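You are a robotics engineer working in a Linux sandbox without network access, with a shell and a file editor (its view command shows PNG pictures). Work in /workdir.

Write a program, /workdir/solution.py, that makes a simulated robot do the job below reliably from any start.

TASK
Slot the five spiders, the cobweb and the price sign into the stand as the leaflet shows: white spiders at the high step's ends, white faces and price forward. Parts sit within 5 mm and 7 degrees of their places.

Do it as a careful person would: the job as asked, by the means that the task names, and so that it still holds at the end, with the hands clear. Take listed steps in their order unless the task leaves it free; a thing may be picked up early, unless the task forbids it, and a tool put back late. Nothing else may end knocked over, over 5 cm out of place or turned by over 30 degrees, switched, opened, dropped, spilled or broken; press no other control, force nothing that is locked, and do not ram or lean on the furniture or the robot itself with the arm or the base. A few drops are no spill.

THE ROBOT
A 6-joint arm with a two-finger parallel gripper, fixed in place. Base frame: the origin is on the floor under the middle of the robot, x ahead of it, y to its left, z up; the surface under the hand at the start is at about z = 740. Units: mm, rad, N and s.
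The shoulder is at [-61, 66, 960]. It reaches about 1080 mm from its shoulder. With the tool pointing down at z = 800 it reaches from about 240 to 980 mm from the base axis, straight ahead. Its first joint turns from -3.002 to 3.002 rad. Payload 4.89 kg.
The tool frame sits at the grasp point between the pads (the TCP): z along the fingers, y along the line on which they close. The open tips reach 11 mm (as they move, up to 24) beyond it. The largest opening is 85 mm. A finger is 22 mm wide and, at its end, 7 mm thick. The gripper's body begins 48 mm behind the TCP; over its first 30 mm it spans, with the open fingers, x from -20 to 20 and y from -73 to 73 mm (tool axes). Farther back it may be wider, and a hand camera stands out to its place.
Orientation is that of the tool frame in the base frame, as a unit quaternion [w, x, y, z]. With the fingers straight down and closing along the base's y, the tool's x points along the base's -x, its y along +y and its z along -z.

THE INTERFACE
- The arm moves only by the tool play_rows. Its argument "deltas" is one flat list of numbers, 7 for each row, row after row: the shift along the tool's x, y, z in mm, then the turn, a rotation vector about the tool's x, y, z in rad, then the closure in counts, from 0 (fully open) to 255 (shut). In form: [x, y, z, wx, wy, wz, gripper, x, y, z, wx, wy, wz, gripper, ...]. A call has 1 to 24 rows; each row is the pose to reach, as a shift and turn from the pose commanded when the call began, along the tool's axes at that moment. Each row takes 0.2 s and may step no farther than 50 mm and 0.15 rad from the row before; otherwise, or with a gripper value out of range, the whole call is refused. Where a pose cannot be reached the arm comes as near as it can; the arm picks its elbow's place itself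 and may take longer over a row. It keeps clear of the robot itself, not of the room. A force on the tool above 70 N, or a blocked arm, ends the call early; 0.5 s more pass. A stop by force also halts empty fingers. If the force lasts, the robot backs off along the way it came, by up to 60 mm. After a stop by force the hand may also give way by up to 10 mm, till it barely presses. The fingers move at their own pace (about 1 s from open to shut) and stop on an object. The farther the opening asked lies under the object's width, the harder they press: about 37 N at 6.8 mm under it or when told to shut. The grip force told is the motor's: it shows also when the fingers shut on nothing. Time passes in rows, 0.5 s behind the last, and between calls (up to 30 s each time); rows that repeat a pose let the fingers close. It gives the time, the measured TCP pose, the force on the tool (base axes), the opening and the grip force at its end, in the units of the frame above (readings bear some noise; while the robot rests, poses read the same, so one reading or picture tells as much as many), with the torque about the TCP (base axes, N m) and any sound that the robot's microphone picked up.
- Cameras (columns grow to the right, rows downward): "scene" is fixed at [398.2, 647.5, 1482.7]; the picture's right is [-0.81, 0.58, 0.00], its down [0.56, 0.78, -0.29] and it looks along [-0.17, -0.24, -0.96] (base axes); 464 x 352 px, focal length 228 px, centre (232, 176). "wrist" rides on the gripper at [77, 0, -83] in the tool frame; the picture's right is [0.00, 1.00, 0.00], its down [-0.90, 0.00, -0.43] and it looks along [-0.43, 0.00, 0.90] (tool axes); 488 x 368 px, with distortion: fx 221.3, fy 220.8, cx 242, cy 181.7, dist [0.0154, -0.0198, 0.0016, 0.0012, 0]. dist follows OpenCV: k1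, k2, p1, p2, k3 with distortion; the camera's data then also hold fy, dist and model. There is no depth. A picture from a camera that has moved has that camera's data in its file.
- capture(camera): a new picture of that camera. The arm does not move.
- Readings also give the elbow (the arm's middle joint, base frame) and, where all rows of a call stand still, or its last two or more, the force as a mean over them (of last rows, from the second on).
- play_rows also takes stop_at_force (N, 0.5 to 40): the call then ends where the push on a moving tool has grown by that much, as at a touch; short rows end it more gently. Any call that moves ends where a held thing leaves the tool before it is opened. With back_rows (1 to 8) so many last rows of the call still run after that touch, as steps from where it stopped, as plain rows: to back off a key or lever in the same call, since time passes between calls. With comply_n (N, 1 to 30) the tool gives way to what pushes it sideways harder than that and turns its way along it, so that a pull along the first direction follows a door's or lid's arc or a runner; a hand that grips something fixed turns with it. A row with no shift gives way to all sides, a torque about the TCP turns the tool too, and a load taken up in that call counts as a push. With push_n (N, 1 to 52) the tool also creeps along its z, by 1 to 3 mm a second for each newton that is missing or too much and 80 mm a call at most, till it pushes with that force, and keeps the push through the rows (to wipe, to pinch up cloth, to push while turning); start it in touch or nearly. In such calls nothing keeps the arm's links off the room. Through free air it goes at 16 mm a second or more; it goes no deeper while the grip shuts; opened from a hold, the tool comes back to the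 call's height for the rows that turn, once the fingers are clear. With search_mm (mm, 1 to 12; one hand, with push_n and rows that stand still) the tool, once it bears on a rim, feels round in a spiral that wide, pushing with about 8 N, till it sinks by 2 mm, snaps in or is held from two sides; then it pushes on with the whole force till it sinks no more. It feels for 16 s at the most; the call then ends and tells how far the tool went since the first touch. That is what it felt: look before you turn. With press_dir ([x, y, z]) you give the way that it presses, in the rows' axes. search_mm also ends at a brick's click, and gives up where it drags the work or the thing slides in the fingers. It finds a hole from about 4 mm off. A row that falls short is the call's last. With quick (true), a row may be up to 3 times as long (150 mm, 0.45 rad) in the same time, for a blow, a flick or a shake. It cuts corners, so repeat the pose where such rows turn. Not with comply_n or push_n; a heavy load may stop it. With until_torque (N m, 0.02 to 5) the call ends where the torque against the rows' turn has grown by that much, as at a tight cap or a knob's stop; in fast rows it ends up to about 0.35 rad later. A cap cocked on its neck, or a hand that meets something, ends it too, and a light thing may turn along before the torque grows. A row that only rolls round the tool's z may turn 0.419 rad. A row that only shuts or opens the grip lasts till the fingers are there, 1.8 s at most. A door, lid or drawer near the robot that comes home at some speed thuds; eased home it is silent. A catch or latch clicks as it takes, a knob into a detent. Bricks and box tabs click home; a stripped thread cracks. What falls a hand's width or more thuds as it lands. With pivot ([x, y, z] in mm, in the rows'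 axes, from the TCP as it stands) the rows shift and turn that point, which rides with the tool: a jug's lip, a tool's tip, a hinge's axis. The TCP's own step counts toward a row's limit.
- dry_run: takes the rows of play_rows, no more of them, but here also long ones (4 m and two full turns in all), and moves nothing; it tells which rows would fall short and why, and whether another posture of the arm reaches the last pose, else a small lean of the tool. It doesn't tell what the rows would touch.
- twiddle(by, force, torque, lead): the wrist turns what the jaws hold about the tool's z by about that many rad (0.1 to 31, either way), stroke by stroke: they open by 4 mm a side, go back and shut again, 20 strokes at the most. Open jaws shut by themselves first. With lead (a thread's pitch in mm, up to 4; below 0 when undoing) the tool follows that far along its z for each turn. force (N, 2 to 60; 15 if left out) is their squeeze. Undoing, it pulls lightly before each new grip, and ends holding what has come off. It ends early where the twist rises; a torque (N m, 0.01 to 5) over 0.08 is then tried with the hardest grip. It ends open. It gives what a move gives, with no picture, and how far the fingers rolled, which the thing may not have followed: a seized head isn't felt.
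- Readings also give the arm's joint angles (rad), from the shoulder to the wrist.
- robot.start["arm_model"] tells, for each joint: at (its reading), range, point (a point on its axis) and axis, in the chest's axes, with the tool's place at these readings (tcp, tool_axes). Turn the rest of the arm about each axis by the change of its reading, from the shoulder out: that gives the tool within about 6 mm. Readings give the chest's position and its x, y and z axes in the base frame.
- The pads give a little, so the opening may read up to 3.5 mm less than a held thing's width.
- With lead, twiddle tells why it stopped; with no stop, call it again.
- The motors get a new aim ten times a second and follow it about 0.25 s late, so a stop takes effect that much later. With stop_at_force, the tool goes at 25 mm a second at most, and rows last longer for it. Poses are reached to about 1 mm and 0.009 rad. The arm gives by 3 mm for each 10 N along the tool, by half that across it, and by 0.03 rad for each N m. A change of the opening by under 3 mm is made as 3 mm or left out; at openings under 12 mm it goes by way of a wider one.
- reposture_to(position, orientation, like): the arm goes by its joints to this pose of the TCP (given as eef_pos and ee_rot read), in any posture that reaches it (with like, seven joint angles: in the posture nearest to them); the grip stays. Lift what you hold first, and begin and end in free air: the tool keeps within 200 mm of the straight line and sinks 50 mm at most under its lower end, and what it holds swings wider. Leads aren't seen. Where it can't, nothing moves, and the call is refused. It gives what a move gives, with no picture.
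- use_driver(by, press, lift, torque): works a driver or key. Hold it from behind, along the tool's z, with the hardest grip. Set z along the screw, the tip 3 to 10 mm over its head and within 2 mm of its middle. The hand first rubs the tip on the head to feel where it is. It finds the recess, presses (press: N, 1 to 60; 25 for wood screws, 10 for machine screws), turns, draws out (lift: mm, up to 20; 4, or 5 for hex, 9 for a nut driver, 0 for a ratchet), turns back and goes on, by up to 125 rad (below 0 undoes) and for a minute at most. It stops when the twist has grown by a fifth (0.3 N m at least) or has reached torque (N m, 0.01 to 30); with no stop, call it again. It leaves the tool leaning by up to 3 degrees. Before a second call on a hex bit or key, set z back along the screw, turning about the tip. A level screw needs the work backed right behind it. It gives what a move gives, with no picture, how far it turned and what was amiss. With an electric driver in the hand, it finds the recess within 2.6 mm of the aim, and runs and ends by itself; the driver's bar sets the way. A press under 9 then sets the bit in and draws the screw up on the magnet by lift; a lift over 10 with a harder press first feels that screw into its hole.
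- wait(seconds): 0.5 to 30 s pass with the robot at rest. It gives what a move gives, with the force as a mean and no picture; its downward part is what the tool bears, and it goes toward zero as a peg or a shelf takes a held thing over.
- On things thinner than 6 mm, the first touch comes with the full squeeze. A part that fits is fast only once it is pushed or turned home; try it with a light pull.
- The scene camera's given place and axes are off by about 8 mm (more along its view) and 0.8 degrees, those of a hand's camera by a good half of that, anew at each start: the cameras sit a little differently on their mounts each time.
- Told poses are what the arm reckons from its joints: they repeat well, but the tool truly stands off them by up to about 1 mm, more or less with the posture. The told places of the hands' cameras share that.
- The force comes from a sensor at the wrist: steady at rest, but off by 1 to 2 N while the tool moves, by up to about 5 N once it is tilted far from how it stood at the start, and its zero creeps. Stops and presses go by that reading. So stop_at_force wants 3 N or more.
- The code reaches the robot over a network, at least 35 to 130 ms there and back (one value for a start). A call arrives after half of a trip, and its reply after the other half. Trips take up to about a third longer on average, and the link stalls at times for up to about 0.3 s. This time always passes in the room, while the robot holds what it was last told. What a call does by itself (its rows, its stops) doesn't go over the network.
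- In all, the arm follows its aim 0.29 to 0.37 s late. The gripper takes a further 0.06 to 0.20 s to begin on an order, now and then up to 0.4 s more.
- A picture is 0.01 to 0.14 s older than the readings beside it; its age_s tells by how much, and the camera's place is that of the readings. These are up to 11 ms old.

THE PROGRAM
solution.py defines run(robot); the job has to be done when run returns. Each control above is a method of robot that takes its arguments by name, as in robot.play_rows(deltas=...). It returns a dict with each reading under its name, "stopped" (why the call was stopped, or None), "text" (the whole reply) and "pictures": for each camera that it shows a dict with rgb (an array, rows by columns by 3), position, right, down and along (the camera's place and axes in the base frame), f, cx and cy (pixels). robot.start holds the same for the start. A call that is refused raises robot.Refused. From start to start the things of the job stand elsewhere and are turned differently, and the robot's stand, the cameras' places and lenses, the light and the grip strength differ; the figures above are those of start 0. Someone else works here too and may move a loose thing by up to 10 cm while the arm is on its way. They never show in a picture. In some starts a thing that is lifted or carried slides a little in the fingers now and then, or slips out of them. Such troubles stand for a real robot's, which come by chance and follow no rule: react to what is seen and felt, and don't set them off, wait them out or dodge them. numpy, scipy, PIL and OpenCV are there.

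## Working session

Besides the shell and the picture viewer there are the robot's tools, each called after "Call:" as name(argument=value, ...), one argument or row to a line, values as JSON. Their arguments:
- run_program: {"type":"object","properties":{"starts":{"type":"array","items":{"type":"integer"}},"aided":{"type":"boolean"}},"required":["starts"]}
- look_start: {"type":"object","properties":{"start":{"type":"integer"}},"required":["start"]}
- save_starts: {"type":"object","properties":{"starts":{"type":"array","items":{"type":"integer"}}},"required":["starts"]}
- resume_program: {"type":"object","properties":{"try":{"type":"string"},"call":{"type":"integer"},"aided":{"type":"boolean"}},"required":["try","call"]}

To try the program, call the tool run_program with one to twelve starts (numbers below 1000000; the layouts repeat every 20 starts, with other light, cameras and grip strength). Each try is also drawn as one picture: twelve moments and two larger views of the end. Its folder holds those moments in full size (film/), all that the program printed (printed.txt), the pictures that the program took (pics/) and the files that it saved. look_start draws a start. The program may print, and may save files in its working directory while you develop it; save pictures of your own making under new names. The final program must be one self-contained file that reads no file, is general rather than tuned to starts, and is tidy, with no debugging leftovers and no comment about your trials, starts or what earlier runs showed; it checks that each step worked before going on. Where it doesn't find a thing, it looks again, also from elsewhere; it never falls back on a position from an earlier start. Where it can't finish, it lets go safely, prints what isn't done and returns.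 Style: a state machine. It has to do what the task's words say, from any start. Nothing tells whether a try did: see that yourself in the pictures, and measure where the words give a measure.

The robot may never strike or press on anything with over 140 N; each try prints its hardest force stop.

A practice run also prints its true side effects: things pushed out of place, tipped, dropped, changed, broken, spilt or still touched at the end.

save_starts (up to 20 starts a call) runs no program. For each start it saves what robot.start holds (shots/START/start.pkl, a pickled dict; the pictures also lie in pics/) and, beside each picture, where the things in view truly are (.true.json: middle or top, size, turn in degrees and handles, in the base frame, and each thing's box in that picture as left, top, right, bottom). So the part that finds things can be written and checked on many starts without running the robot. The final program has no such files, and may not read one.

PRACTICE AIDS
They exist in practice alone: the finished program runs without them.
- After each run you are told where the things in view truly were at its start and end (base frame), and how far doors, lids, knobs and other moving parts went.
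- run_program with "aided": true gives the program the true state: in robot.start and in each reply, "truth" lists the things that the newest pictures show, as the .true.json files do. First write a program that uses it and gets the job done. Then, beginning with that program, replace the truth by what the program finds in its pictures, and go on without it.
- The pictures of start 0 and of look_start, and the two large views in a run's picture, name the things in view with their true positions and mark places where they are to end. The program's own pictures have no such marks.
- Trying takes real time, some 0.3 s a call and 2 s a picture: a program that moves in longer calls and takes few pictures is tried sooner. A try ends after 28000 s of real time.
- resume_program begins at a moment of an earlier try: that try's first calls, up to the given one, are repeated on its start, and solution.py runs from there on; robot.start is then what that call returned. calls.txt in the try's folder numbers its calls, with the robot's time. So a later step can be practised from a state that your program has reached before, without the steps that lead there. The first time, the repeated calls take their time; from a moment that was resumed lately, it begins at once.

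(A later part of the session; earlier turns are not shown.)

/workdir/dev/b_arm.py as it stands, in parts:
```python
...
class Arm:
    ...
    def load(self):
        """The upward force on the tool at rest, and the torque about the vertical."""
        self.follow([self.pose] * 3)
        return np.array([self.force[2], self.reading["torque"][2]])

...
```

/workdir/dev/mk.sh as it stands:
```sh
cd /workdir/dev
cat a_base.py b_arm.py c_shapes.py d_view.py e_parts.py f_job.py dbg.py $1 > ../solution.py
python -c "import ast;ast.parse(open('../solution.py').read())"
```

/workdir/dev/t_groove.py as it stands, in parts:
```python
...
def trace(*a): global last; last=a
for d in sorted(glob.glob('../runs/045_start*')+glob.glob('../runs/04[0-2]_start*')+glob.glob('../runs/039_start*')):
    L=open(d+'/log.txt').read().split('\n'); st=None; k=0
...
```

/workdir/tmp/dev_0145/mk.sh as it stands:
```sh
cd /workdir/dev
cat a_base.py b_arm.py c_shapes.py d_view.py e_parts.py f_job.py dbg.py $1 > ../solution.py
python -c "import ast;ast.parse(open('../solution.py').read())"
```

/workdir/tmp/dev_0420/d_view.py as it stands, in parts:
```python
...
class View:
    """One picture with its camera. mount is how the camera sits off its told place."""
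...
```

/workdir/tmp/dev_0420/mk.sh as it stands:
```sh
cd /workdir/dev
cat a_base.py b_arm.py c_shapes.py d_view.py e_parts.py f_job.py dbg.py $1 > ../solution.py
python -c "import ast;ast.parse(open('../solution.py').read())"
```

```bash
cd /workdir/runs; grep -v '^  \[v\|cand' 046_start1004/log.txt | cut -c1-190 | head -90
```

```text
> back_off 6 t 985.2 call 557
> survey 6 t 987.0 call 559
  parts []
  parts []
  parts []
  parts []
  parts []
  parts []
  parts []
  parts []
  parts []
  dry  row 3, 4, 5, 6, 7, 8, 9, 10, 11, 12, 13, 14, 15, 16, 17, 18, 19, 20 (row 3: the arm would meet the rob [ 455.   57. 1041.]
  dry  row 3, 4, 5, 6, 7, 8, 9, 10, 11, 12, 13, 14, 15, 16, 17, 18, 19, 20, 21, 22, 23 (row 3: the arm would  [ 455.   57. 1041.]
  dry  row 3, 4, 5, 6, 7, 8, 9, 10, 11, 12, 13, 14, 15, 16, 17, 18, 19, 20, 21, 22, 23, 24 (row 3: the arm wo [ 455.   57. 1041.]
  dry  row 3, 4, 5, 6, 7, 8, 9, 10, 11, 12, 13, 14, 15, 16, 17, 18, 19, 20, 21, 22, 23, 24 (row 3: the arm wo [ 455.   57. 1041.]
  dry  row 2, 3, 4, 5, 6, 7, 8, 9, 10, 11, 12, 13, 14, 15, 16, 17, 18, 19, 20, 21, 22 (row 2: the arm would m [ 455.   57. 1041.]
  dry  row 3, 4, 5, 6, 7, 8, 9, 10, 11, 12, 13, 14, 15, 16, 17, 18, 19, 20, 21, 22, 23, 24 (row 3: the arm wo [ 455.   57. 1041.]
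  dry  row 3, 4, 5, 6, 7, 8, 9, 10, 11, 12, 13, 14, 15, 16, 17, 18, 19, 20, 21, 22, 23, 24 (row 3: the arm wo [ 455.   57. 1041.]
  dry  row 3, 4, 5, 6, 7, 8, 9, 10, 11, 12, 13, 14, 15, 16, 17, 18, 19, 20, 21, 22, 23, 24 (row 3: the arm wo [ 455.   57. 1041.]
  dry  row 3, 4, 5, 6, 7, 8, 9, 10, 11, 12, 13, 14, 15, 16, 17, 18, 19, 20 (row 3: the arm would meet the rob [ 502.  104. 1000.]
  dry  row 3, 4, 5, 6, 7, 8, 9, 10, 11, 12, 13, 14, 15, 16, 17, 18, 19, 20, 21, 22, 23 (row 3: the arm would  [ 502.  104. 1000.]
  dry  row 3, 4, 5, 6, 7, 8, 9, 10, 11, 12, 13, 14, 15, 16, 17, 18, 19, 20, 21, 22, 23, 24 (row 3: the arm wo [ 502.  104. 1000.]
  dry  row 7, 8, 9, 10, 11, 12, 13, 14, 15, 16, 17, 18, 19, 20, 21, 22, 23, 24 (row 7: the arm would meet the [ 502.  104. 1000.]
  dry  row 2, 3, 4, 5, 6, 7, 8, 9, 10, 11, 12, 13, 14, 15, 16, 17, 18, 19, 20, 21, 22 (row 2: the arm would m [ 502.  104. 1000.]
  dry  row 3, 4, 5, 6, 7, 8, 9, 10, 11, 12, 13, 14, 15, 16, 17, 18, 19, 20, 21, 22, 23, 24 (row 3: the arm wo [ 502.  104. 1000.]
  dry  row 3, 4, 5, 6, 7, 8, 9, 10, 11, 12, 13, 14, 15, 16, 17, 18, 19, 20, 21, 22, 23, 24 (row 3: the arm wo [ 502.  104. 1000.]
  dry  row 3, 4, 5, 6, 7, 8, 9, 10, 11, 12, 13, 14, 15, 16, 17, 18, 19, 20, 21, 22, 23, 24 (row 3: the arm wo [ 502.  104. 1000.]
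  dry  row 3, 4, 5, 6, 7, 8, 9, 10, 11, 12, 13, 14, 15, 16, 17, 18, 19 (row 3: the arm would meet the robot's [ 407.   11. 1028.]
  dry  row 3, 4, 5, 6, 7, 8, 9, 10, 11, 12, 13, 14, 15, 16, 17, 18, 19, 20, 21, 22 (row 3: the arm would meet [ 407.   11. 1028.]
  dry  row 3, 4, 5, 6, 7, 8, 9, 10, 11, 12, 13, 14, 15, 16, 17, 18, 19, 20, 21, 22, 23, 24 (row 3: the arm wo [ 407.   11. 1028.]
  dry  row 3, 4, 5, 6, 7, 8, 9, 10, 11, 12, 13, 14, 15, 16, 17, 18, 19, 20, 21, 22, 23, 24 (row 3: the arm wo [ 407.   11. 1028.]
  dry  row 2, 3, 4, 5, 6, 7, 8, 9, 10, 11, 12, 13, 14, 15, 16, 17, 18, 19, 20, 21 (row 2: the arm would meet  [ 407.   11. 1028.]
  dry  row 3, 4, 5, 6, 7, 8, 9, 10, 11, 12, 13, 14, 15, 16, 17, 18, 19, 20, 21, 22, 23, 24 (row 3: the arm wo [ 407.   11. 1028.]
  dry  row 3, 4, 5, 6, 7, 8, 9, 10, 11, 12, 13, 14, 15, 16, 17, 18, 19, 20, 21, 22, 23, 24 (row 3: the arm wo [ 407.   11. 1028.]
  dry  row 3, 4, 5, 6, 7, 8, 9, 10, 11, 12, 13, 14, 15, 16, 17, 18, 19, 20, 21, 22, 23, 24 (row 3: the arm wo [ 407.   11. 1028.]
  dry  row 3, 4, 5, 6, 7, 8, 9, 10, 11, 12, 13, 14, 15, 16, 17, 18, 19, 20 (row 3: the arm would meet the rob [545. 146. 958.]
  dry  row 3, 4, 5, 6, 7, 8, 9, 10, 11, 12, 13, 14, 15, 16, 17, 18, 19, 20, 21, 22, 23 (row 3: the arm would  [545. 146. 958.]
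  dry  row 3, 4, 5, 6, 7, 8, 9, 10, 11, 12, 13, 14, 15, 16, 17, 18, 19, 20, 21, 22, 23, 24 (row 3: the arm wo [545. 146. 958.]
  parts []
  parts []
  parts []
> search 6 t 1073.3 call 636
  FELL 0.91 (array([362.2 , 418.97, 760.03]), array([ 0.4 , 89.67])) [([363.0, 419.0, 761.0], -33.0, 0)] from [365.05 423.25 760.85]
> size_up 6 t 1095.7 call 649
  close 0.92 [ 0.33 -1.54  0.56 -1.11 -0.67  0.5 ] tilt [ 0.82 90.78] middle [362.49 419.43 761.03]
> take_by_faces 6 t 1122.3 call 662
> pinch 6 t 1122.3 call 662
  rooms [0. 0. 0. 0. 0. 0. 0. 0. 0. 0. 0. 0. 0.]
> drag 6 t 1122.3 call 662
  drags -66 [-0.5  -0.87  0.  ] 120 7
  on it [-1.3   0.48 -2.72 -0.01  0.03 -0.13] [ 1.2 -1.1  1.2]
  dragged [-18.23 -30.91  -5.87] [ 1.6 -1.8 -0.4]
  dragged [-34.13 -58.81 -18.87] [3.8 3.4 8.6]
  dragged [-53.93 -92.91 -19.17] [ 4.3  5.1 12.4]
> search 6 t 1150.7 call 672
  FELL 0.92 (array([340.95, 385.8 , 752.89]), array([25.19, 64.81])) [([341.0, 386.0, 754.0], -41.0, 28)] from [304.92 319.29 760.97]
> size_up 6 t 1171.8 call 685
  close 0.92 [ 0.09 -0.28  0.54  0.23  0.04 -0.61] tilt [25.43 64.59] middle [341.24 385.98 753.48]
> take_by_faces 6 t 1198.2 call 698
> pinch 6 t 1198.2 call 698
  rooms [  0.   0.   4.   0.  13.   0.  15.   4.  16.   6. -27.   5.  -1.]
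  holders []
  dry  row 24 (row 24: the arm would meet the robot's body; short by 8.0 mm and 0.0 rad; no clear posture rea [339. 384. 775.]
  dry  row 24 (row 24: the arm would meet the robot's body; short by 8.0 mm and 0.0 rad; no clear posture rea [339. 384. 775.]
  dry  row 24 (row 24: the arm would meet the robot's body; short by 8.0 mm and 0.0 rad; no clear posture rea [339. 384. 775.]
  dry  row 24 (row 24: the arm would meet the robot's body; short by 8.0 mm and 0.0 rad; no clear posture rea [339. 384. 775.]
  dry  row 24 (row 24: the arm would meet the robot's body; short by 8.0 mm and 0.0 rad; no clear posture rea [339. 384. 775.]
  dry  row 24 (row 24: the arm would meet the robot's body; short by 8.0 mm and 0.0 rad; no clear posture rea [339. 384. 775.]
  dry  row 24 (row 24: the arm would meet the robot's body; short by 8.0 mm and 0.0 rad; no clear posture rea [339. 384. 775.]
  dry  row 24 (row 24: the arm would meet the robot's body; short by 8.0 mm and 0.0 rad; no clear posture rea [339. 384. 775.]
  holders []
  holders [(-40, True), (-12, False), (-12, False), (-12, False), (-12, False)]
  holders [(-39, True), (-20, False), (-20, False), (-20, False), (-20, False)]
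  holders []
  holders [(-37, True), (-20, False), (-20, False), (-20, False), (-20, False)]
  holders []
  holders [(-20, False), (-20, False), (-20, False), (-20, False), (-20, False)]
  lays [-25, -25, -25, -25]
  down [-0.13  1.11 -0.6   0.15  0.18 -0.14] [90. 60.  0.] [-0.1  0.8 -0.4]
  pinched 58.0 32.8 [ 0.1  1.  -0.6]
> lay_down 6 t 1225.7 call 733
  holders [(-40, True), (-12, False), (-12, False), (-12, False), (-12, False)]
  holders [(-39, True), (-20, False), (-20, False), (-20, False), (-20, False)]
  holders []
  holders [(-37, True), (-20, False), (-20, False), (-20, False), (-20, False)]
  holders []
  holders [(-20, False), (-20, False), (-20, False), (-20, False), (-20, False)]
  lays [-24, -24, -24, -24]
  propped [ 0.09  0.13 -0.36 -0.01 -0.1   0.26] [ 3.9 -1.9  1.3] T [-0.2 -1.7 -0.3] yaw -0.3 tilt 3 h 6.0
> search 6 t 1250.3 call 751
```

```bash
cd /workdir/dev; cat > res.sh <<'E'
# usage: [STATE=name] res.sh run_folder call [extra files]
cd /workdir/dev
python -c "
import base64,sys,pickle
from collections import Counter
d,name,jaws=pickle.load(open('../runs/$1/s%03d.pkl' % int('$2'),'rb'))
if '$STATE': name='$STATE'; d['setbacks']=0
sys.stderr.write(name+'\n')
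print('_RESUME = (%d, %r)' % (int('$2'), base64.b64encode(pickle.dumps((d,name,jaws))).decode()))" > /tmp/res.py
sh mk.sh "/tmp/res.py $3 $4"
E
cd ../runs; grep '^> ' 041_start120/log.txt | grep -B3 -A3 'call 226'; grep '^> ' 041_start124/log.txt | grep -B3 -A3 'call 94'; cd ../dev; STATE=pinch sh res.sh 041_start120 226
```

```text
> note_drop 2 t 387.1 call 196
> search 2 t 393.5 call 200
> size_up 2 t 415.1 call 213
> take_by_faces 2 t 449.2 call 226
> pinch 2 t 449.2 call 226
> back_off 2 t 449.2 call 226
> note_drop 0 t 133.9 call 64
> search 0 t 140.7 call 68
> size_up 0 t 162.5 call 81
> take_by_faces 0 t 204.4 call 94
> pinch 0 t 204.4 call 94
> back_off 0 t 204.4 call 94pinch
```

Call:
resume_program(
  try="041_start120",
  call=226,
  aided=true,
)

```text
start 120: the program ran to its end; ended at 2325 s after 1118 calls; force stops 0; side effects: tee pile was pushed out of place; picture: runs/047_start120/film.png
truly, at the start (base frame, mm): stepped display stand middle [332.0, 474.0, 772.0], turned 124.0 degrees; brown display spider middle [17.0, 661.0, 803.0], turned -40.0 degrees; brown display spider middle [517.0, 192.0, 803.0], turned -54.0 degrees; brown display spider middle [614.0, 262.0, 803.0], turned -54.0 degrees; white display spider middle [56.0, 707.0, 803.0], turned -40.0 degrees; white display spider middle [565.0, 227.0, 803.0], turned -54.0 degrees; cobweb cutout middle [93.0, 751.0, 836.0], turned -40.0 degrees; price sign middle [468.0, 157.0, 782.0], turned -54.0 degrees; spider and price board middle [541.0, 209.0, 751.0], turned -54.0 degrees; orange t-shirt middle [749.0, 380.0, 772.0], its own corners (two of the hem, then the upper outer ends) [[696.0, 321.0, 741.0], [741.0, 378.0, 741.0], [853.0, 345.0, 741.0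], [656.0, 396.0, 741.0]], the middle of its top edge [824.0, 423.0, 745.0], 21% lying open
truly, at the end (base frame, mm): stepped display stand middle [332.0, 474.0, 772.0], turned 124.0 degrees; brown display spider middle [321.0, 467.0, 844.0], turned 124.0 degrees; brown display spider middle [426.0, 410.0, 799.0], turned 124.0 degrees; brown display spider middle [309.0, 585.0, 799.0], turned 124.0 degrees; white display spider middle [397.0, 352.0, 844.0], turned 124.0 degrees; white display spider middle [244.0, 581.0, 844.0], turned 124.0 degrees; cobweb cutout middle [285.0, 443.0, 877.0], turned -56.0 degrees; price sign middle [368.0, 498.0, 778.0], turned 124.0 degrees; spider leaflet middle [526.0, 704.0, 873.0], turned -66.0 degrees; spider and price board middle [542.0, 210.0, 751.0], turned -54.0 degrees
lay_down: it slipped out of the fingers
stand_up: it slipped out of the fingers
stand_up: it slipped out of the fingers
stand_up: it slipped out of the fingers
search: too many tries to find what was dropped
stand_up: it slipped out of the fingers
pinch: it slipped out of the fingers
All seven cut-outs are in their slots.
```

```bash
cd /workdir/runs; grep -v '^  \[v\|cand\|dry \|holders\|peck\|parts \[' 047_start120/log.txt | sed 's/array//g; s/  */ /g' | cut -c1-170 | head -150
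```

```text
> pinch 2 t 449.2 call 226
 rooms [0. 0. 0. 0. 0. 0. 0. 0. 0.]
> drag 2 t 449.2 call 226
 drags -38 [ 0.5 -0.87 0. ] 170 10
 on it [ 0.54 0.41 -2.88 0.06 0.05 0.36] [1.5 1.6 2.2]
 dragged [ 27.17 -46.38 -4.08] [0.9 2.5 2.7]
 dragged [ 51.87 -88.78 -21.48] [-0.6 5.3 8.8]
 dragged [ 79.77 -137.78 -21.48] [-2.2 5.3 9.4]
> search 2 t 481.6 call 236
 FELL 0.93 (([581.15, 217.93, 762.7 ]), ([ 0.78, 89.37])) [([581.0, 218.0, 763.0], -53.0, 0)] from [656.33 85.78 762.54]
> size_up 2 t 502.5 call 249
 close 0.96 [-0.36 0.09 -0.19 -0.11 -0.06 -0.69] tilt [ 0.57 89.48] middle [580.74 218.14 762.51]
> take_by_faces 2 t 531.7 call 262
> pinch 2 t 531.7 call 262
 rooms [0. 0. 0. 0. 0. 0. 0. 0. 0.]
> drag 2 t 531.7 call 262
 drags -50 [ 0.5 -0.87 0. ] 170 18
 on it [-0.68 0.65 -2.66 -0.03 -0.37 -0.26] [1.8 1.1 1.7]
 dragged [ 26.56 -45.83 -7.4 ] [2. 0.9 1.7]
 dragged [ 51.26 -88.03 -21.4 ] [-1.2 4.5 7.8]
 dragged [ 80.06 -137.73 -21.4 ] [0. 3.9 6.3]
> search 2 t 563.1 call 272
 FELL 0.93 (([602.54, 182.86, 758.81]), ([11.76, 90.05])) [([603.0, 183.0, 760.0], -59.0, 11)] from [666.54 71.52 762.52]
> size_up 2 t 585.9 call 285
 close 0.95 [ 0.28 -0.89 -0.13 -0.91 -0.04 -1.12] tilt [10.69 90.93] middle [602.56 182.57 758.87]
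> take_by_faces 2 t 615.0 call 298
> pinch 2 t 615.0 call 298
 rooms [0. 0. 0. 0. 0. 0. 0. 0. 0.]
> drag 2 t 615.0 call 298
> put_off 2 t 615.0 call 298
> choose 2 t 615.0 call 298
 chose white spider [ 56.53 706.97] [-137.6 1.7 64. ] [ 0. 0. 24.] [180. -0. 0.] roll [-1.06 1.51 1.51]
> sight 2 t 615.0 call 301
 sight 0.91 [-0.02 0.21 -0. 1.64 0. 0.01] T [-0.5 -0.5 0.7] yaw 0.1 tilt 92 h 99.0
> grasp 2 t 627.3 call 306
 hold 2.7 22.0 [ 0. -0.47 0. -0.12 -0. 0.28] [ 0.8 -0.64 0.3 ]
> draw_out 2 t 638.2 call 311
 pull -1.2 0.0
> carry 2 t 641.0 call 313
 stand [0.1 0.25 0. 0. 0. 0.02] [4, 2]
> feel 2 t 658.0 call 320
 feel early -0.0 band 1.19 tips [-0.59 0. 23.8 ] T [ 1.4 -0.3 0.7] yaw 0.2 tilt 90 h 99.0
> insert 2 t 666.4 call 324
 push [ 0.05 0.22 -9.8 ] [0.2 1.19 6.5 ]
> release 2 t 674.0 call 329
 released F [-0.17 -1.33 0.2 ]
> check 2 t 679.2 call 331
 seated 2 0.91 [ 0.42 0. 0.69 0.27 -0.48 -0. ] True T [0.2 0.4 0.5] yaw 0.2 tilt 90 h 99.0
> choose 2 t 682.2 call 335
 chose white spider [564.67 226.68] [137.6 1.7 64. ] [ 0. 0. 24.] [-0. -0. 0.] roll [ 1.13 -1.12 -1.12]
> search 3 t 682.2 call 338
 FELL 0.94 (([602.54, 182.66, 758.64]), ([10.71, 91.11])) [([603.0, 183.0, 760.0], -59.0, 11)] from [603.41 183.09 758.85]
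> size_up 3 t 705.9 call 351
 close 0.95 [-0.15 -0.38 -0.23 0.2 -0.01 -0.01] tilt [10.68 90.91] middle [602.33 182.59 759.21]
> take_by_faces 3 t 734.9 call 364
> pinch 3 t 734.9 call 364
 rooms [0. 0. 0. 0. 0. 0. 0. 0. 0.]
> drag 3 t 734.9 call 364
 drags -24 [ 0.5 -0.87 0. ] 120 33
 on it [-0.04 0.22 -0.3 -0.32 -0.04 -0.28] [2.1 1.3 2. ]
 dragged [ 17.88 -31.59 -9.24] [2.2 1.6 1.8]
 dragged [ 35.58 -62.39 -17.54] [-1.7 5.7 9. ]
 dragged [ 55.68 -96.89 -17.54] [-1.8 4. 6.3]
> search 3 t 762.9 call 374
 FELL 0.93 (([607.71, 175.45, 757.14]), ([11.69, 90.36])) [([608.0, 176.0, 758.0], -60.0, 11)] from [663.18 79.18 759.19]
> size_up 3 t 784.4 call 387
 close 0.94 [-0. -0.64 -0.06 -0.75 -0.05 -1.03] tilt [10.71 91.08] middle [607.64 175.45 757.16]
> take_by_faces 3 t 812.8 call 400
> pinch 3 t 812.8 call 400
 rooms [0. 0. 0. 0. 0. 0. 0. 0. 0.]
> drag 3 t 812.8 call 400
 drags -36 [ 0.5 -0.87 0. ] 120 33
 on it [-0.18 -0.37 -0.8 -0.01 0.11 -0. ] [1.7 1.2 2.2]
 dragged [ 18.06 -31.85 -9.38] [0.2 1.3 1.9]
 dragged [ 36.46 -62.75 -15.48] [-2. 5.6 8.7]
 dragged [ 56.66 -97.25 -15.58] [-1.4 6.7 9.3]
> search 3 t 841.1 call 410
 FELL 0.94 (([608.58, 172.51, 756.66]), ([11.68, 90.11])) [([609.0, 173.0, 757.0], -59.0, 11)] from [668.5 72.04 757.14]
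> size_up 3 t 862.6 call 423
 close 0.95 [-0.13 -1.1 -0.12 -0.81 -0.03 -0.9 ] tilt [10.82 90.9 ] middle [608.44 172.5 757.08]
> take_by_faces 3 t 891.1 call 436
> pinch 3 t 891.1 call 436
 rooms [0. 0. 0. 0. 0. 0. 0. 0. 0.]
> drag 3 t 891.1 call 436
> put_off 3 t 891.1 call 436
> choose 3 t 891.1 call 436
 chose brown spider [516.42 191.61] [-105. -59. 19.] [27. 0. 56.] [-0. -0. 0.] roll [ 1.07 -1.56 -1.51]
> sight 4 t 891.1 call 439
 sight 0.95 [-0.25 0.45 -0. -0.03 0. 0.02] T [0.3 0.2 0.7] yaw 0.2 tilt 90 h 99.0
> grasp 4 t 902.5 call 444
 hold 2.7 21.9 [ 0. -0.24 0. -0.21 -0. 0.18] [-0.14 -0.88 0.2 ]
> draw_out 4 t 913.4 call 449
 pull -0.6 -0.01
> carry 4 t 916.2 call 451
 stand [-1. -0.28 0. 0. 0. -0.02] [4, 6]
> feel 4 t 929.9 call 457
 feel early 6.8 band 1.67 tips [ 0.84 0. 31. ] T [1.6 0.5 0.7] yaw 0.3 tilt 90 h 99.0
> regrip 4 t 937.3 call 461
 hold 2.7 21.9 [-0. 0.46 0. 0.1 0. 0.1 ] [ 0.11 -1.28 0.4 ]
> feel_again 4 t 942.4 call 465
 feel early -0.2 band 0.29 tips [ 0.31 0. 37.4 ] T [-0.2 -0.2 0.7] yaw 0.3 tilt 90 h 99.0
> regrip 4 t 945.3 call 468
 hold 2.7 22.3 [ 0. -0.08 0. -0. -0. 0.15] [ 0.11 -0.55 0.4 ]
> feel_again 4 t 951.4 call 472
 feel early -0.1 band None tips [26.71 0. 55.9 ] T [ 0.2 -0.4 0.7] yaw 0.4 tilt 90 h 99.0
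> insert 4 t 954.2 call 475
> return_to_rest 4 t 960.7 call 481
> regrip 4 t 964.7 call 484
 hold 2.7 21.6 [-0. -0.08 0. -0.01 0. -0.26] [ 0.75 -1.22 0.2 ]
> feel_again 4 t 970.5 call 488
 feel early 0.1 band -0.4 tips [-0.4 0. 37.6] T [ 0.1 -0. 0.7] yaw -0.1 tilt 90 h 99.0
> regrip 4 t 973.4 call 491
 hold 2.7 22.2 [ 0. -1.25 0. -0.15 -0. 0.25] [-0.5 -0.39 0.3 ]
> feel_again 4 t 979.6 call 495
 feel early -0.1 band None tips [27. 0. 56.] T [ 0.4 -0.7 0.7] yaw 0.5 tilt 90 h 99.0
> insert 4 t 982.5 call 498
> return_to_rest 4 t 988.0 call 503
> regrip 4 t 992.0 call 506
 hold 2.7 21.6 [-0. -0.17 0. -0.2 0. -0.16] [-0.09 -1.03 -0.1 ]
> feel_again 4 t 997.8 call 510
 feel early 0.2 band 3.45 tips [ 0.51 0. 37.7 ] T [ 3.2 -0.4 0.7] yaw 0.1 tilt 90 h 99.0
> regrip 4 t 1000.7 call 513
 hold 2.7 22.3 [-0. -0.39 0. 0.2 0. 0.25] [ 0.03 -1.22 -0.6 ]
> feel_again 4 t 1007.1 call 517
 feel early -0.1 band None tips [27.6 0. 55.9] T [-0.1 -0.5 0.7] yaw 0.1 tilt 90 h 99.0
> insert 4 t 1010.0 call 520
 push [ 0.71 -0.16 -1.25] [1. 0.41 1.1 ]
 push [ 0.9 0.31 -9.65] [ 1.08 -0.72 4.5 ]
> release 4 t 1024.2 call 530
 released F [ 0.16 -1.55 0. ]
> check 4 t 1028.0 call 532
 seated 4 0.9 [ 0.08 0. 0.48 -0.06 0.32 -0. ] True T [0.7 0.2 0.5] yaw 0.2 tilt 90 h 99.0
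> choose 4 t 1031.4 call 536
 chose white spider [564.67 226.68] [137.6 1.7 64. ] [ 0. 0. 24.] [-0. -0. 0.] roll [ 1.13 -1.12 -1.12]
> search 3 t 1031.4 call 539
 FELL 0.95 (([608.8 , 172.42, 756.3 ]), ([10.8 , 91.05])) [([609.0, 173.0, 757.0], -59.0, 11)] from [609.29 173.02 757.07]
> size_up 3 t 1056.8 call 552
 close 0.94 [-0.18 -0.59 0.08 0.11 -0.03 -0. ] tilt [10.79 90.93] middle [608.84 172.54 757.02]
> take_by_faces 3 t 1086.0 call 565
> pinch 3 t 1086.0 call 565
 rooms [ 0. 0. 0. 0. 0. 0. 17. 25. 19.]
 lays [-3, -3, 12, 19]
 down [-0.8 0.16 -0.36 -0.27 0.27 -0.07] [ 90. 120. 0.] [ 0.7 0. -0.1]
 pinched 66.7 26.6 [0.9 0.5 3. ]
> lay_down 3 t 1112.0 call 589
 lays [-3, -3, 12, 19]
DROP white spider lay_down 1121.4 moved [-48.85 -53.57 188.52]
> note_drop 3 t 1121.4 call 601
> search 3 t 1126.9 call 605
 FELL 0.97 (([573.96, 205.29, 762.15]), ([ 0.19, 89.88])) [([574.0, 205.0, 763.0], -109.0, 0)] from [566.41 195.52 789.8 ]
```

View /workdir/runs/047_start120/film.png

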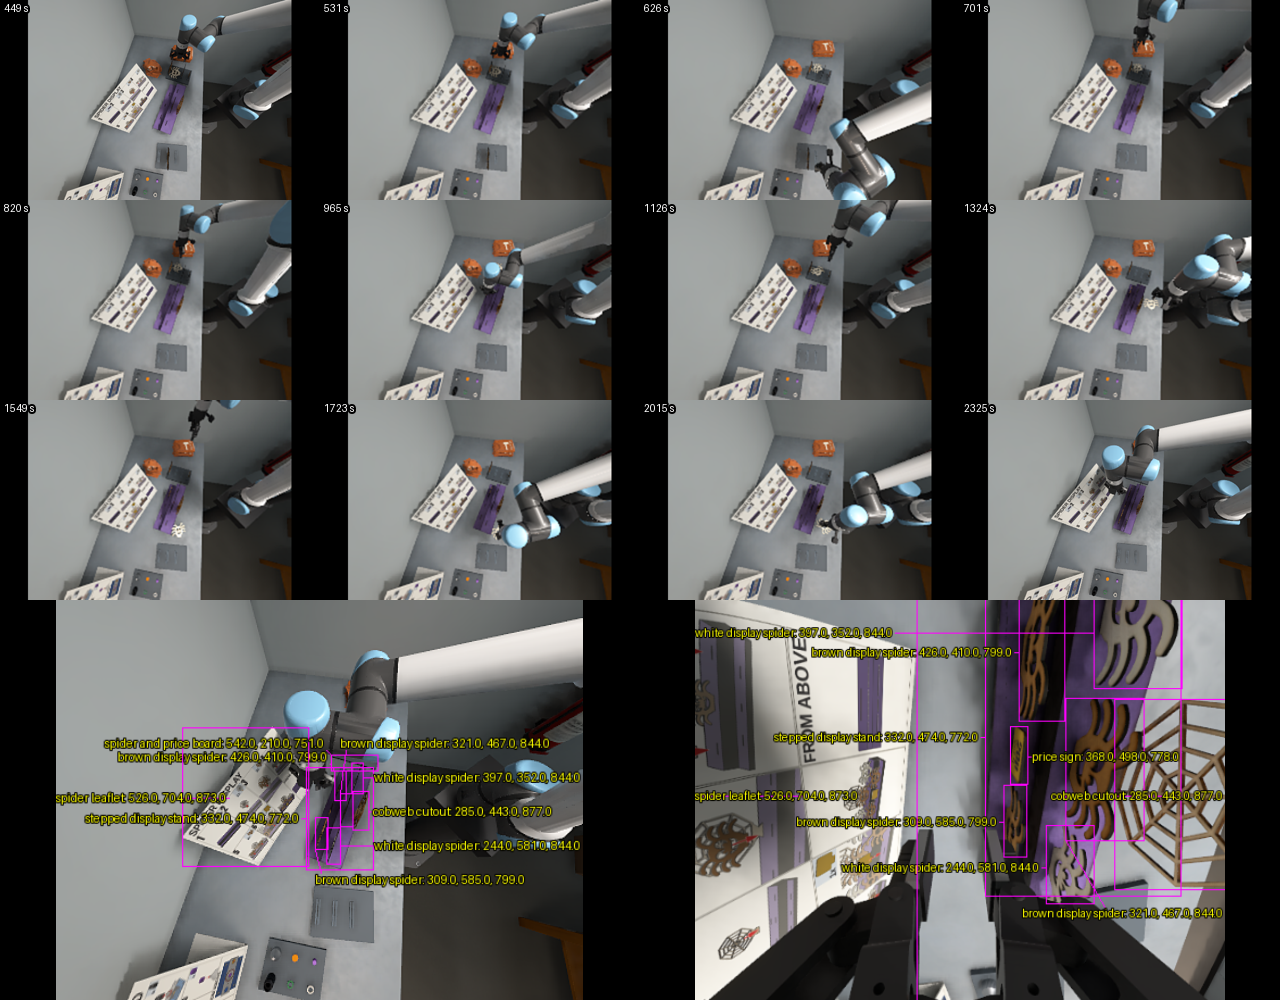

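```bash
cd /workdir/runs/047_start120; ls film | head -30; python - <<'E'
from PIL import Image
import glob
fs=sorted(glob.glob('film/*'))
print(Image.open(fs[0]).size)
ims=[Image.open(f) for f in fs if 'scene' in f or True][:12]
W,H=ims[0].size
box=(int(W*.42),int(H*.1),int(W*.75),int(H*.48))
cs=[i.crop(box).resize((306,268),Image.LANCZOS) for i in ims]
o=Image.new('RGB',(306*4,268*3))
for k,c in enumerate(cs): o.paste(c,(k%4*306,k//4*268))
o.save('/tmp/o.png')
E
grep -v '^  \[v\|cand\|dry \|holders\|peck\|parts \[' log.txt | sed 's/array//g; s/  */ /g' | cut -c1-150 | sed -n '150,260p' | grep -v '^> \(size_up\|take_by\|note_drop\|search\|check\|release\|insert\|grasp\)'
```

```text
00_449s.png
01_531s.png
02_626s.png
03_701s.png
04_820s.png
05_965s.png
06_1126s.png
07_1324s.png
08_1549s.png
09_1723s.png
10_2015s.png
11_2325s.png
(640, 400)
 FELL 0.97 (([573.96, 205.29, 762.15]), ([ 0.19, 89.88])) [([574.0, 205.0, 763.0], -109.0, 0)] from [566.41 195.52 789.8 ]
 close 0.96 [-0.07 0.27 0.18 0.55 -0.01 -0.25] tilt [ 0.78 89.33] middle [574.15 205.31 762.35]
> pinch 3 t 1177.8 call 631
 rooms [ 0. 0. 0. 0. 0. 0. 11. 11. 0.]
 lays [-3, -3, 12, 19]
 down [-0.34 0.28 -0.31 0.15 0.12 0.29] [ 90. 120. 0.] [-0.5 -0.9 1. ]
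 pinched 67.2 26.0 [-0.2 -0.3 2.1]
> lay_down 3 t 1204.2 call 654
 lays [-3, -3, 12, 20]
 propped [ 0.06 -1.14 -0.27 0.17 0.22 -0.16] [0.1 0.3 0.6] T [-0.1 1.3 -1.6] yaw -1.8 tilt 4 h 11.0
 FELL 0.95 (([257.29, 304.63, 741.21]), ([ 0.53, 90.27])) [([257.0, 305.0, 741.0], -118.0, 0)] from [259.9 304.01 741.3 ]
 close 0.92 [ 0.01 0.34 0.16 -0.07 -0.01 -0.16] tilt [ 0.71 90.34] middle [257.42 304.55 740.81]
> pinch 3 t 1287.7 call 703
 rooms [ 0. 0. 1. 0. 2. 2. 13. 22. 15.]
 down [ 0.01 -1.15 0.33 0.04 0.26 -0.09] [-90. -60. 0.] [1.7 1.6 1.6]
 pinched 66.7 26.9 [2.4 1.7 0.7]
> stand_up 3 t 1306.6 call 719
DROP white spider stand_up 1309.6 moved [-350.55 100.58 59.57]
 FELL 0.96 (([253.68, 304.21, 741.43]), ([ 0.31, 89.88])) [([254.0, 304.0, 741.0], -122.0, 0)] from [240.26 312.95 789.8 ]
 close 0.91 [ 0.08 0.22 0.2 -0.53 0.02 -0.36] tilt [ 0.76 90.4 ] middle [253.79 304.02 740.76]
> pinch 3 t 1365.4 call 758
 rooms [ 0. 0. 2. 0. 6. 6. 13. 22. 15.]
 down [-0.5 -0.74 0.49 0.26 0.12 0.2 ] [-90. -60. 0.] [2.1 1.5 1.3]
 pinched 66.7 26.5 [1.4 1.6 0.6]
> stand_up 3 t 1384.7 call 774
DROP white spider stand_up 1393.5 moved [-460.31 254.64 139.76]
 FELL 0.9 (([182.99, 491.55, 771.92]), ([38.16, 55.76])) [([182.0, 492.0, 773.0], -82.0, 38)] from [125.39 486.13 789.8 ]
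 close 0.88 [-0.16 -0.14 -0.13 -0.1 0.05 0.06] tilt [38.1 55.87] middle [182.84 491.66 771.92]
> pinch 3 t 1452.0 call 805
 rooms [ 5. 0. 24. 0. 27. 0. -37. 14. -9.]
 down [-0.16 0.09 0.15 0.02 0.09 -0.07] [90. 45. 0.] [0.9 1. 0.5]
 pinched 66.7 26.6 [0.9 0.7 0.8]
> stand_up 3 t 1476.5 call 821
DROP white spider stand_up 1482.8 moved [-466.88 316.21 147.81]
TROUBLE search too many tries to find what was dropped
> back_off 3 t 1482.8 call 825
> survey 3 t 1484.5 call 827
 FELL 0.91 (([149.18, 533.91, 775.69]), ([30.95, 75.08])) [([149.0, 534.0, 776.0], -112.0, 31)] from [113.95 545.68 789.8 ]
 close 0.89 [-0.17 0.13 0.24 0.18 0.08 0.08] tilt [31.1 74.96] middle [149.41 533.88 775.82]
> pinch 3 t 1644.0 call 914
 rooms [ 7. 0. 18. 0. 20. 12. 3. 15. 8.]
 down [-0.2 -0.77 -0.45 0.16 0.09 0.01] [-90. -60. 0.] [0.9 1. 1. ]
 pinched 66.7 27.1 [1.1 1.4 0.8]
> stand_up 3 t 1665.1 call 928
DROP white spider stand_up 1671.2 moved [-462.93 352.29 158.81]
 FELL 0.93 (([135.52, 527.65, 740.8 ]), ([ 0.62, 90.6 ])) [([135.0, 528.0, 741.0], -87.0, 0)] from [126.72 568.48 789.8 ]
 close 0.93 [-0.22 -0.62 0.05 -0.05 0.02 -0.16] tilt [ 0.72 90.65] middle [135.56 527.85 741.38]
> pinch 3 t 1728.0 call 958
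 rooms [ 0. 0. 0. 0. 0. 0. 14. 23. 16.]
 lays [-3, -3, 12, 19]
 down [ 0.54 0.28 0.36 -0.03 -0. 0.08] [ 90. 120. 0.] [-0.6 -0.1 0.3]
 pinched 66.7 26.7 [-1.5 -0.2 6.4]
> lay_down 3 t 1758.7 call 982
 lays [-3, -3, 13, 18]
 propped [-0.26 -0.03 -0.29 0.14 0.3 -0.19] [-1.2 0.8 3. ] T [-1.8 0.3 -0.3] yaw 0.2 tilt 1 h 6.0
 FELL 0.95 (([259.36, 305.48, 741. ]), ([ 0.42, 90.07])) [([259.0, 305.0, 741.0], -117.0, 0)] from [259.9 304.01 741.3 ]
 close 0.91 [ 0.23 -0.26 -0.1 -0.27 0.01 -0.21] tilt [ 0.71 90.34] middle [259.16 305.32 741.03]
> pinch 3 t 1841.2 call 1030
 rooms [ 0. 0. 0. 0. 2. 2. 13. 22. 16.]
 down [-0.31 -1.51 -0.14 -0.35 0.04 -0.24] [-90. -60. 0.] [1.7 1.8 1.5]
 pinched 22.7 7.4 [ 3.7 2.2 26.9]
DROP white spider pinch 1858.8 moved [-349.91 100.28 -11.71]
 FELL 0.96 (([254.67, 298.02, 741.11]), ([ 0.19, 89.96])) [([255.0, 298.0, 741.0], -118.0, 0)] from [244.56 315.1 789.8 ]
 close 0.92 [ 0.09 -0.3 0.11 -0.38 -0.04 -0.41] tilt [ 0.68 90.34] middle [254.74 297.93 741.08]
> pinch 3 t 1914.3 call 1079
 rooms [ 0. 0. 4. 0. 8. 8. 13. 22. 16.]
 lays [-3, -3, 12, 19]
 down [-0.44 -0.21 -0.24 -0.11 -0.1 0.27] [ 90. 120. 0.] [-0.3 -0.8 0.3]
 pinched 67.2 26.1 [-0.3 -0.2 -0.6]
> lay_down 3 t 1945.2 call 1105
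 lays [-3, -3, 11, 20]
 propped [ 0.64 0.46 0.61 0.23 -0.13 -0.2 ] [1.2 1.1 1.7] T [ 0.3 -0.7 0.3] yaw 0.2 tilt 0 h 4.0
 FELL 0.94 (([148.36, 470.38, 741.14]), ([ 0.43, 90.2 ])) [([148.0, 470.0, 741.0], 4.0, 0)] from [148.67 470.22 741.3 ]
 close 0.93 [ 0.1 -0.23 -0.01 0.18 0.01 0.17] tilt [ 0.55 90.01] middle [148.47 470.39 741.52]
> pinch 3 t 2027.2 call 1167
 rooms [ 0. 0. 0. 0. 2. 2. 13. 22. 16.]
 down [-0.25 -0.02 0.58 -0.16 0.41 0.07] [-90. -60. 0.] [0. 0.3 1.2]
 pinched 66.7 26.3 [-0.3 0.1 -0.4]
> stand_up 3 t 2057.1 call 1185
```

View /tmp/o.png

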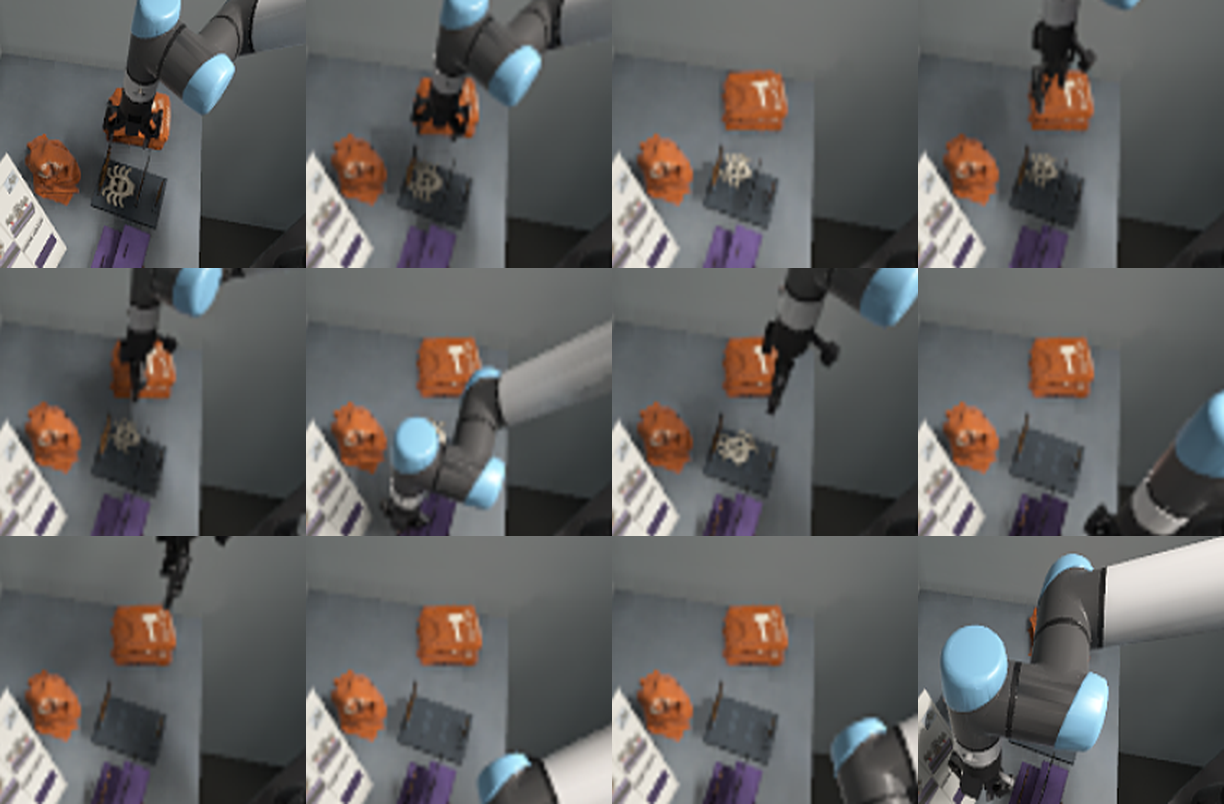

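```bash
cd /workdir/runs; ls 041_start120/film | head -3; python - <<'E'
from PIL import Image
import glob
fs=[sorted(glob.glob('041_start120/film/*'))[k] for k in (0,3)]+[sorted(glob.glob('047_start120/film/*'))[k] for k in (2,10)]
ims=[Image.open(f) for f in fs]
W,H=ims[0].size
box=(int(W*.42),int(H*.1),int(W*.75),int(H*.48))
cs=[i.crop(box).resize((306,268),Image.LANCZOS) for i in ims]
o=Image.new('RGB',(306*4,268))
for k,c in enumerate(cs): o.paste(c,(k%4*306,k//4*268))
o.save('/tmp/o.png')
E
```

```text
00_0s.png
01_19s.png
02_36s.png
```

View /tmp/o.png

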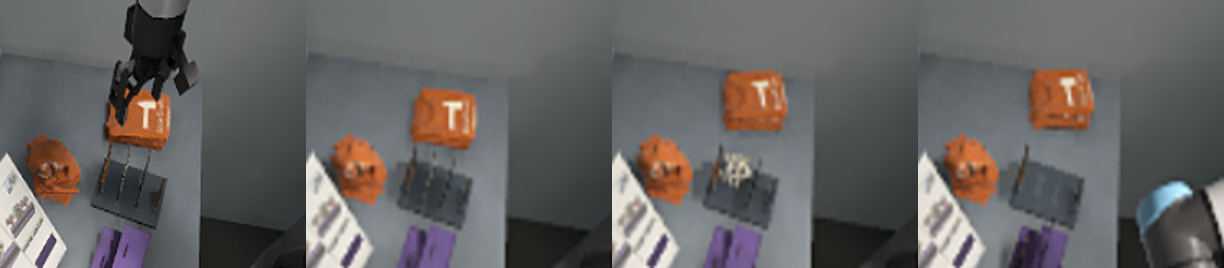

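```bash
cd /workdir/dev; cat load.py; cat > t_cloth.py <<'E'
exec(open('load.py').read())
import glob, re
def cloth(view, table):
    mask = cv2.morphologyEx(np.uint8(view.red > 0.55), cv2.MORPH_OPEN, np.ones((17, 17)))
    return mask
tiles=[]
for d in sorted(glob.glob('../runs/045_start*'))+sorted(glob.glob('../runs/041_start*'))[:8]:
    L=open(d+'/log.txt').read()
    seg=L[L.index('> survey'):L.index('> choose')]
    v=re.findall(r'\[v(\d+)\]',seg)[0]
    D=pickle.load(open(d+'/v%s.pkl'%v,'rb')); view=View(D['pic'],D['mount'])
    m=cloth(view,740); im=D['pic']['rgb'].copy()
    cs,_=cv2.findContours(m,cv2.RETR_LIST,cv2.CHAIN_APPROX_NONE); cv2.drawContours(im,cs,-1,(0,255,0),2)
    tiles.append(cv2.resize(im,(256,193),interpolation=cv2.INTER_AREA))
cv2.imwrite('/tmp/o.png',np.vstack([np.hstack(tiles[i:i+5]) for i in range(0,20,5)])[...,::-1])
E
python t_cloth.py
```

```text
import pickle,time,sys,json,glob
exec(''.join(open(f).read() for f in ['a_base.py','b_arm.py','c_shapes.py','d_view.py','e_parts.py','f_job.py']))
trace=print
np.set_printoptions(suppress=True,precision=2,linewidth=200)
L=lambda s,n: pickle.load(open(f'../runs/009_start{s}/{n}.pkl','rb'))
KIND={'brown display spider':'brown spider','white display spider':'white spider','cobweb cutout':'cobweb','price sign':'price sign'}
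def tpose(t,z=753): return upright(*t['centre'][:2], z, rad(t['yaw']))
def six(r): return np.r_[r[:3, 3], np.degrees(Rotation.from_matrix(r[:3, :3]).as_rotvec())]
def rect(v,P,xr=(-75,75),zr=(-5,110),res=0.25,y=-1.5):
    xs,zs=np.meshgrid(np.arange(*xr,res),np.arange(zr[1],zr[0],-res))
    uv=v.project(apply(P,np.stack([xs,0*xs+y,zs],-1))).astype(np.float32)
    return cv2.remap(np.clip(v.rgb-8,0,255).astype(np.uint8),uv[...,0],uv[...,1],cv2.INTER_CUBIC)
def overlay(im,shape,xr=(-75,75),zr=(-5,110),res=0.25):
    im=np.ascontiguousarray(im); cs,_=cv2.findContours(shape.mask,cv2.RETR_LIST,cv2.CHAIN_APPROX_NONE)
    for c in cs:
        p=c[:,0]/4+[shape.LEFT,shape.BOTTOM]; q=np.column_stack([(p[:,0]-xr[0])/res,(zr[1]-p[:,1])/res])
        cv2.polylines(im,[np.int32(np.round(q))],True,(0,255,255),1)
    return im
```

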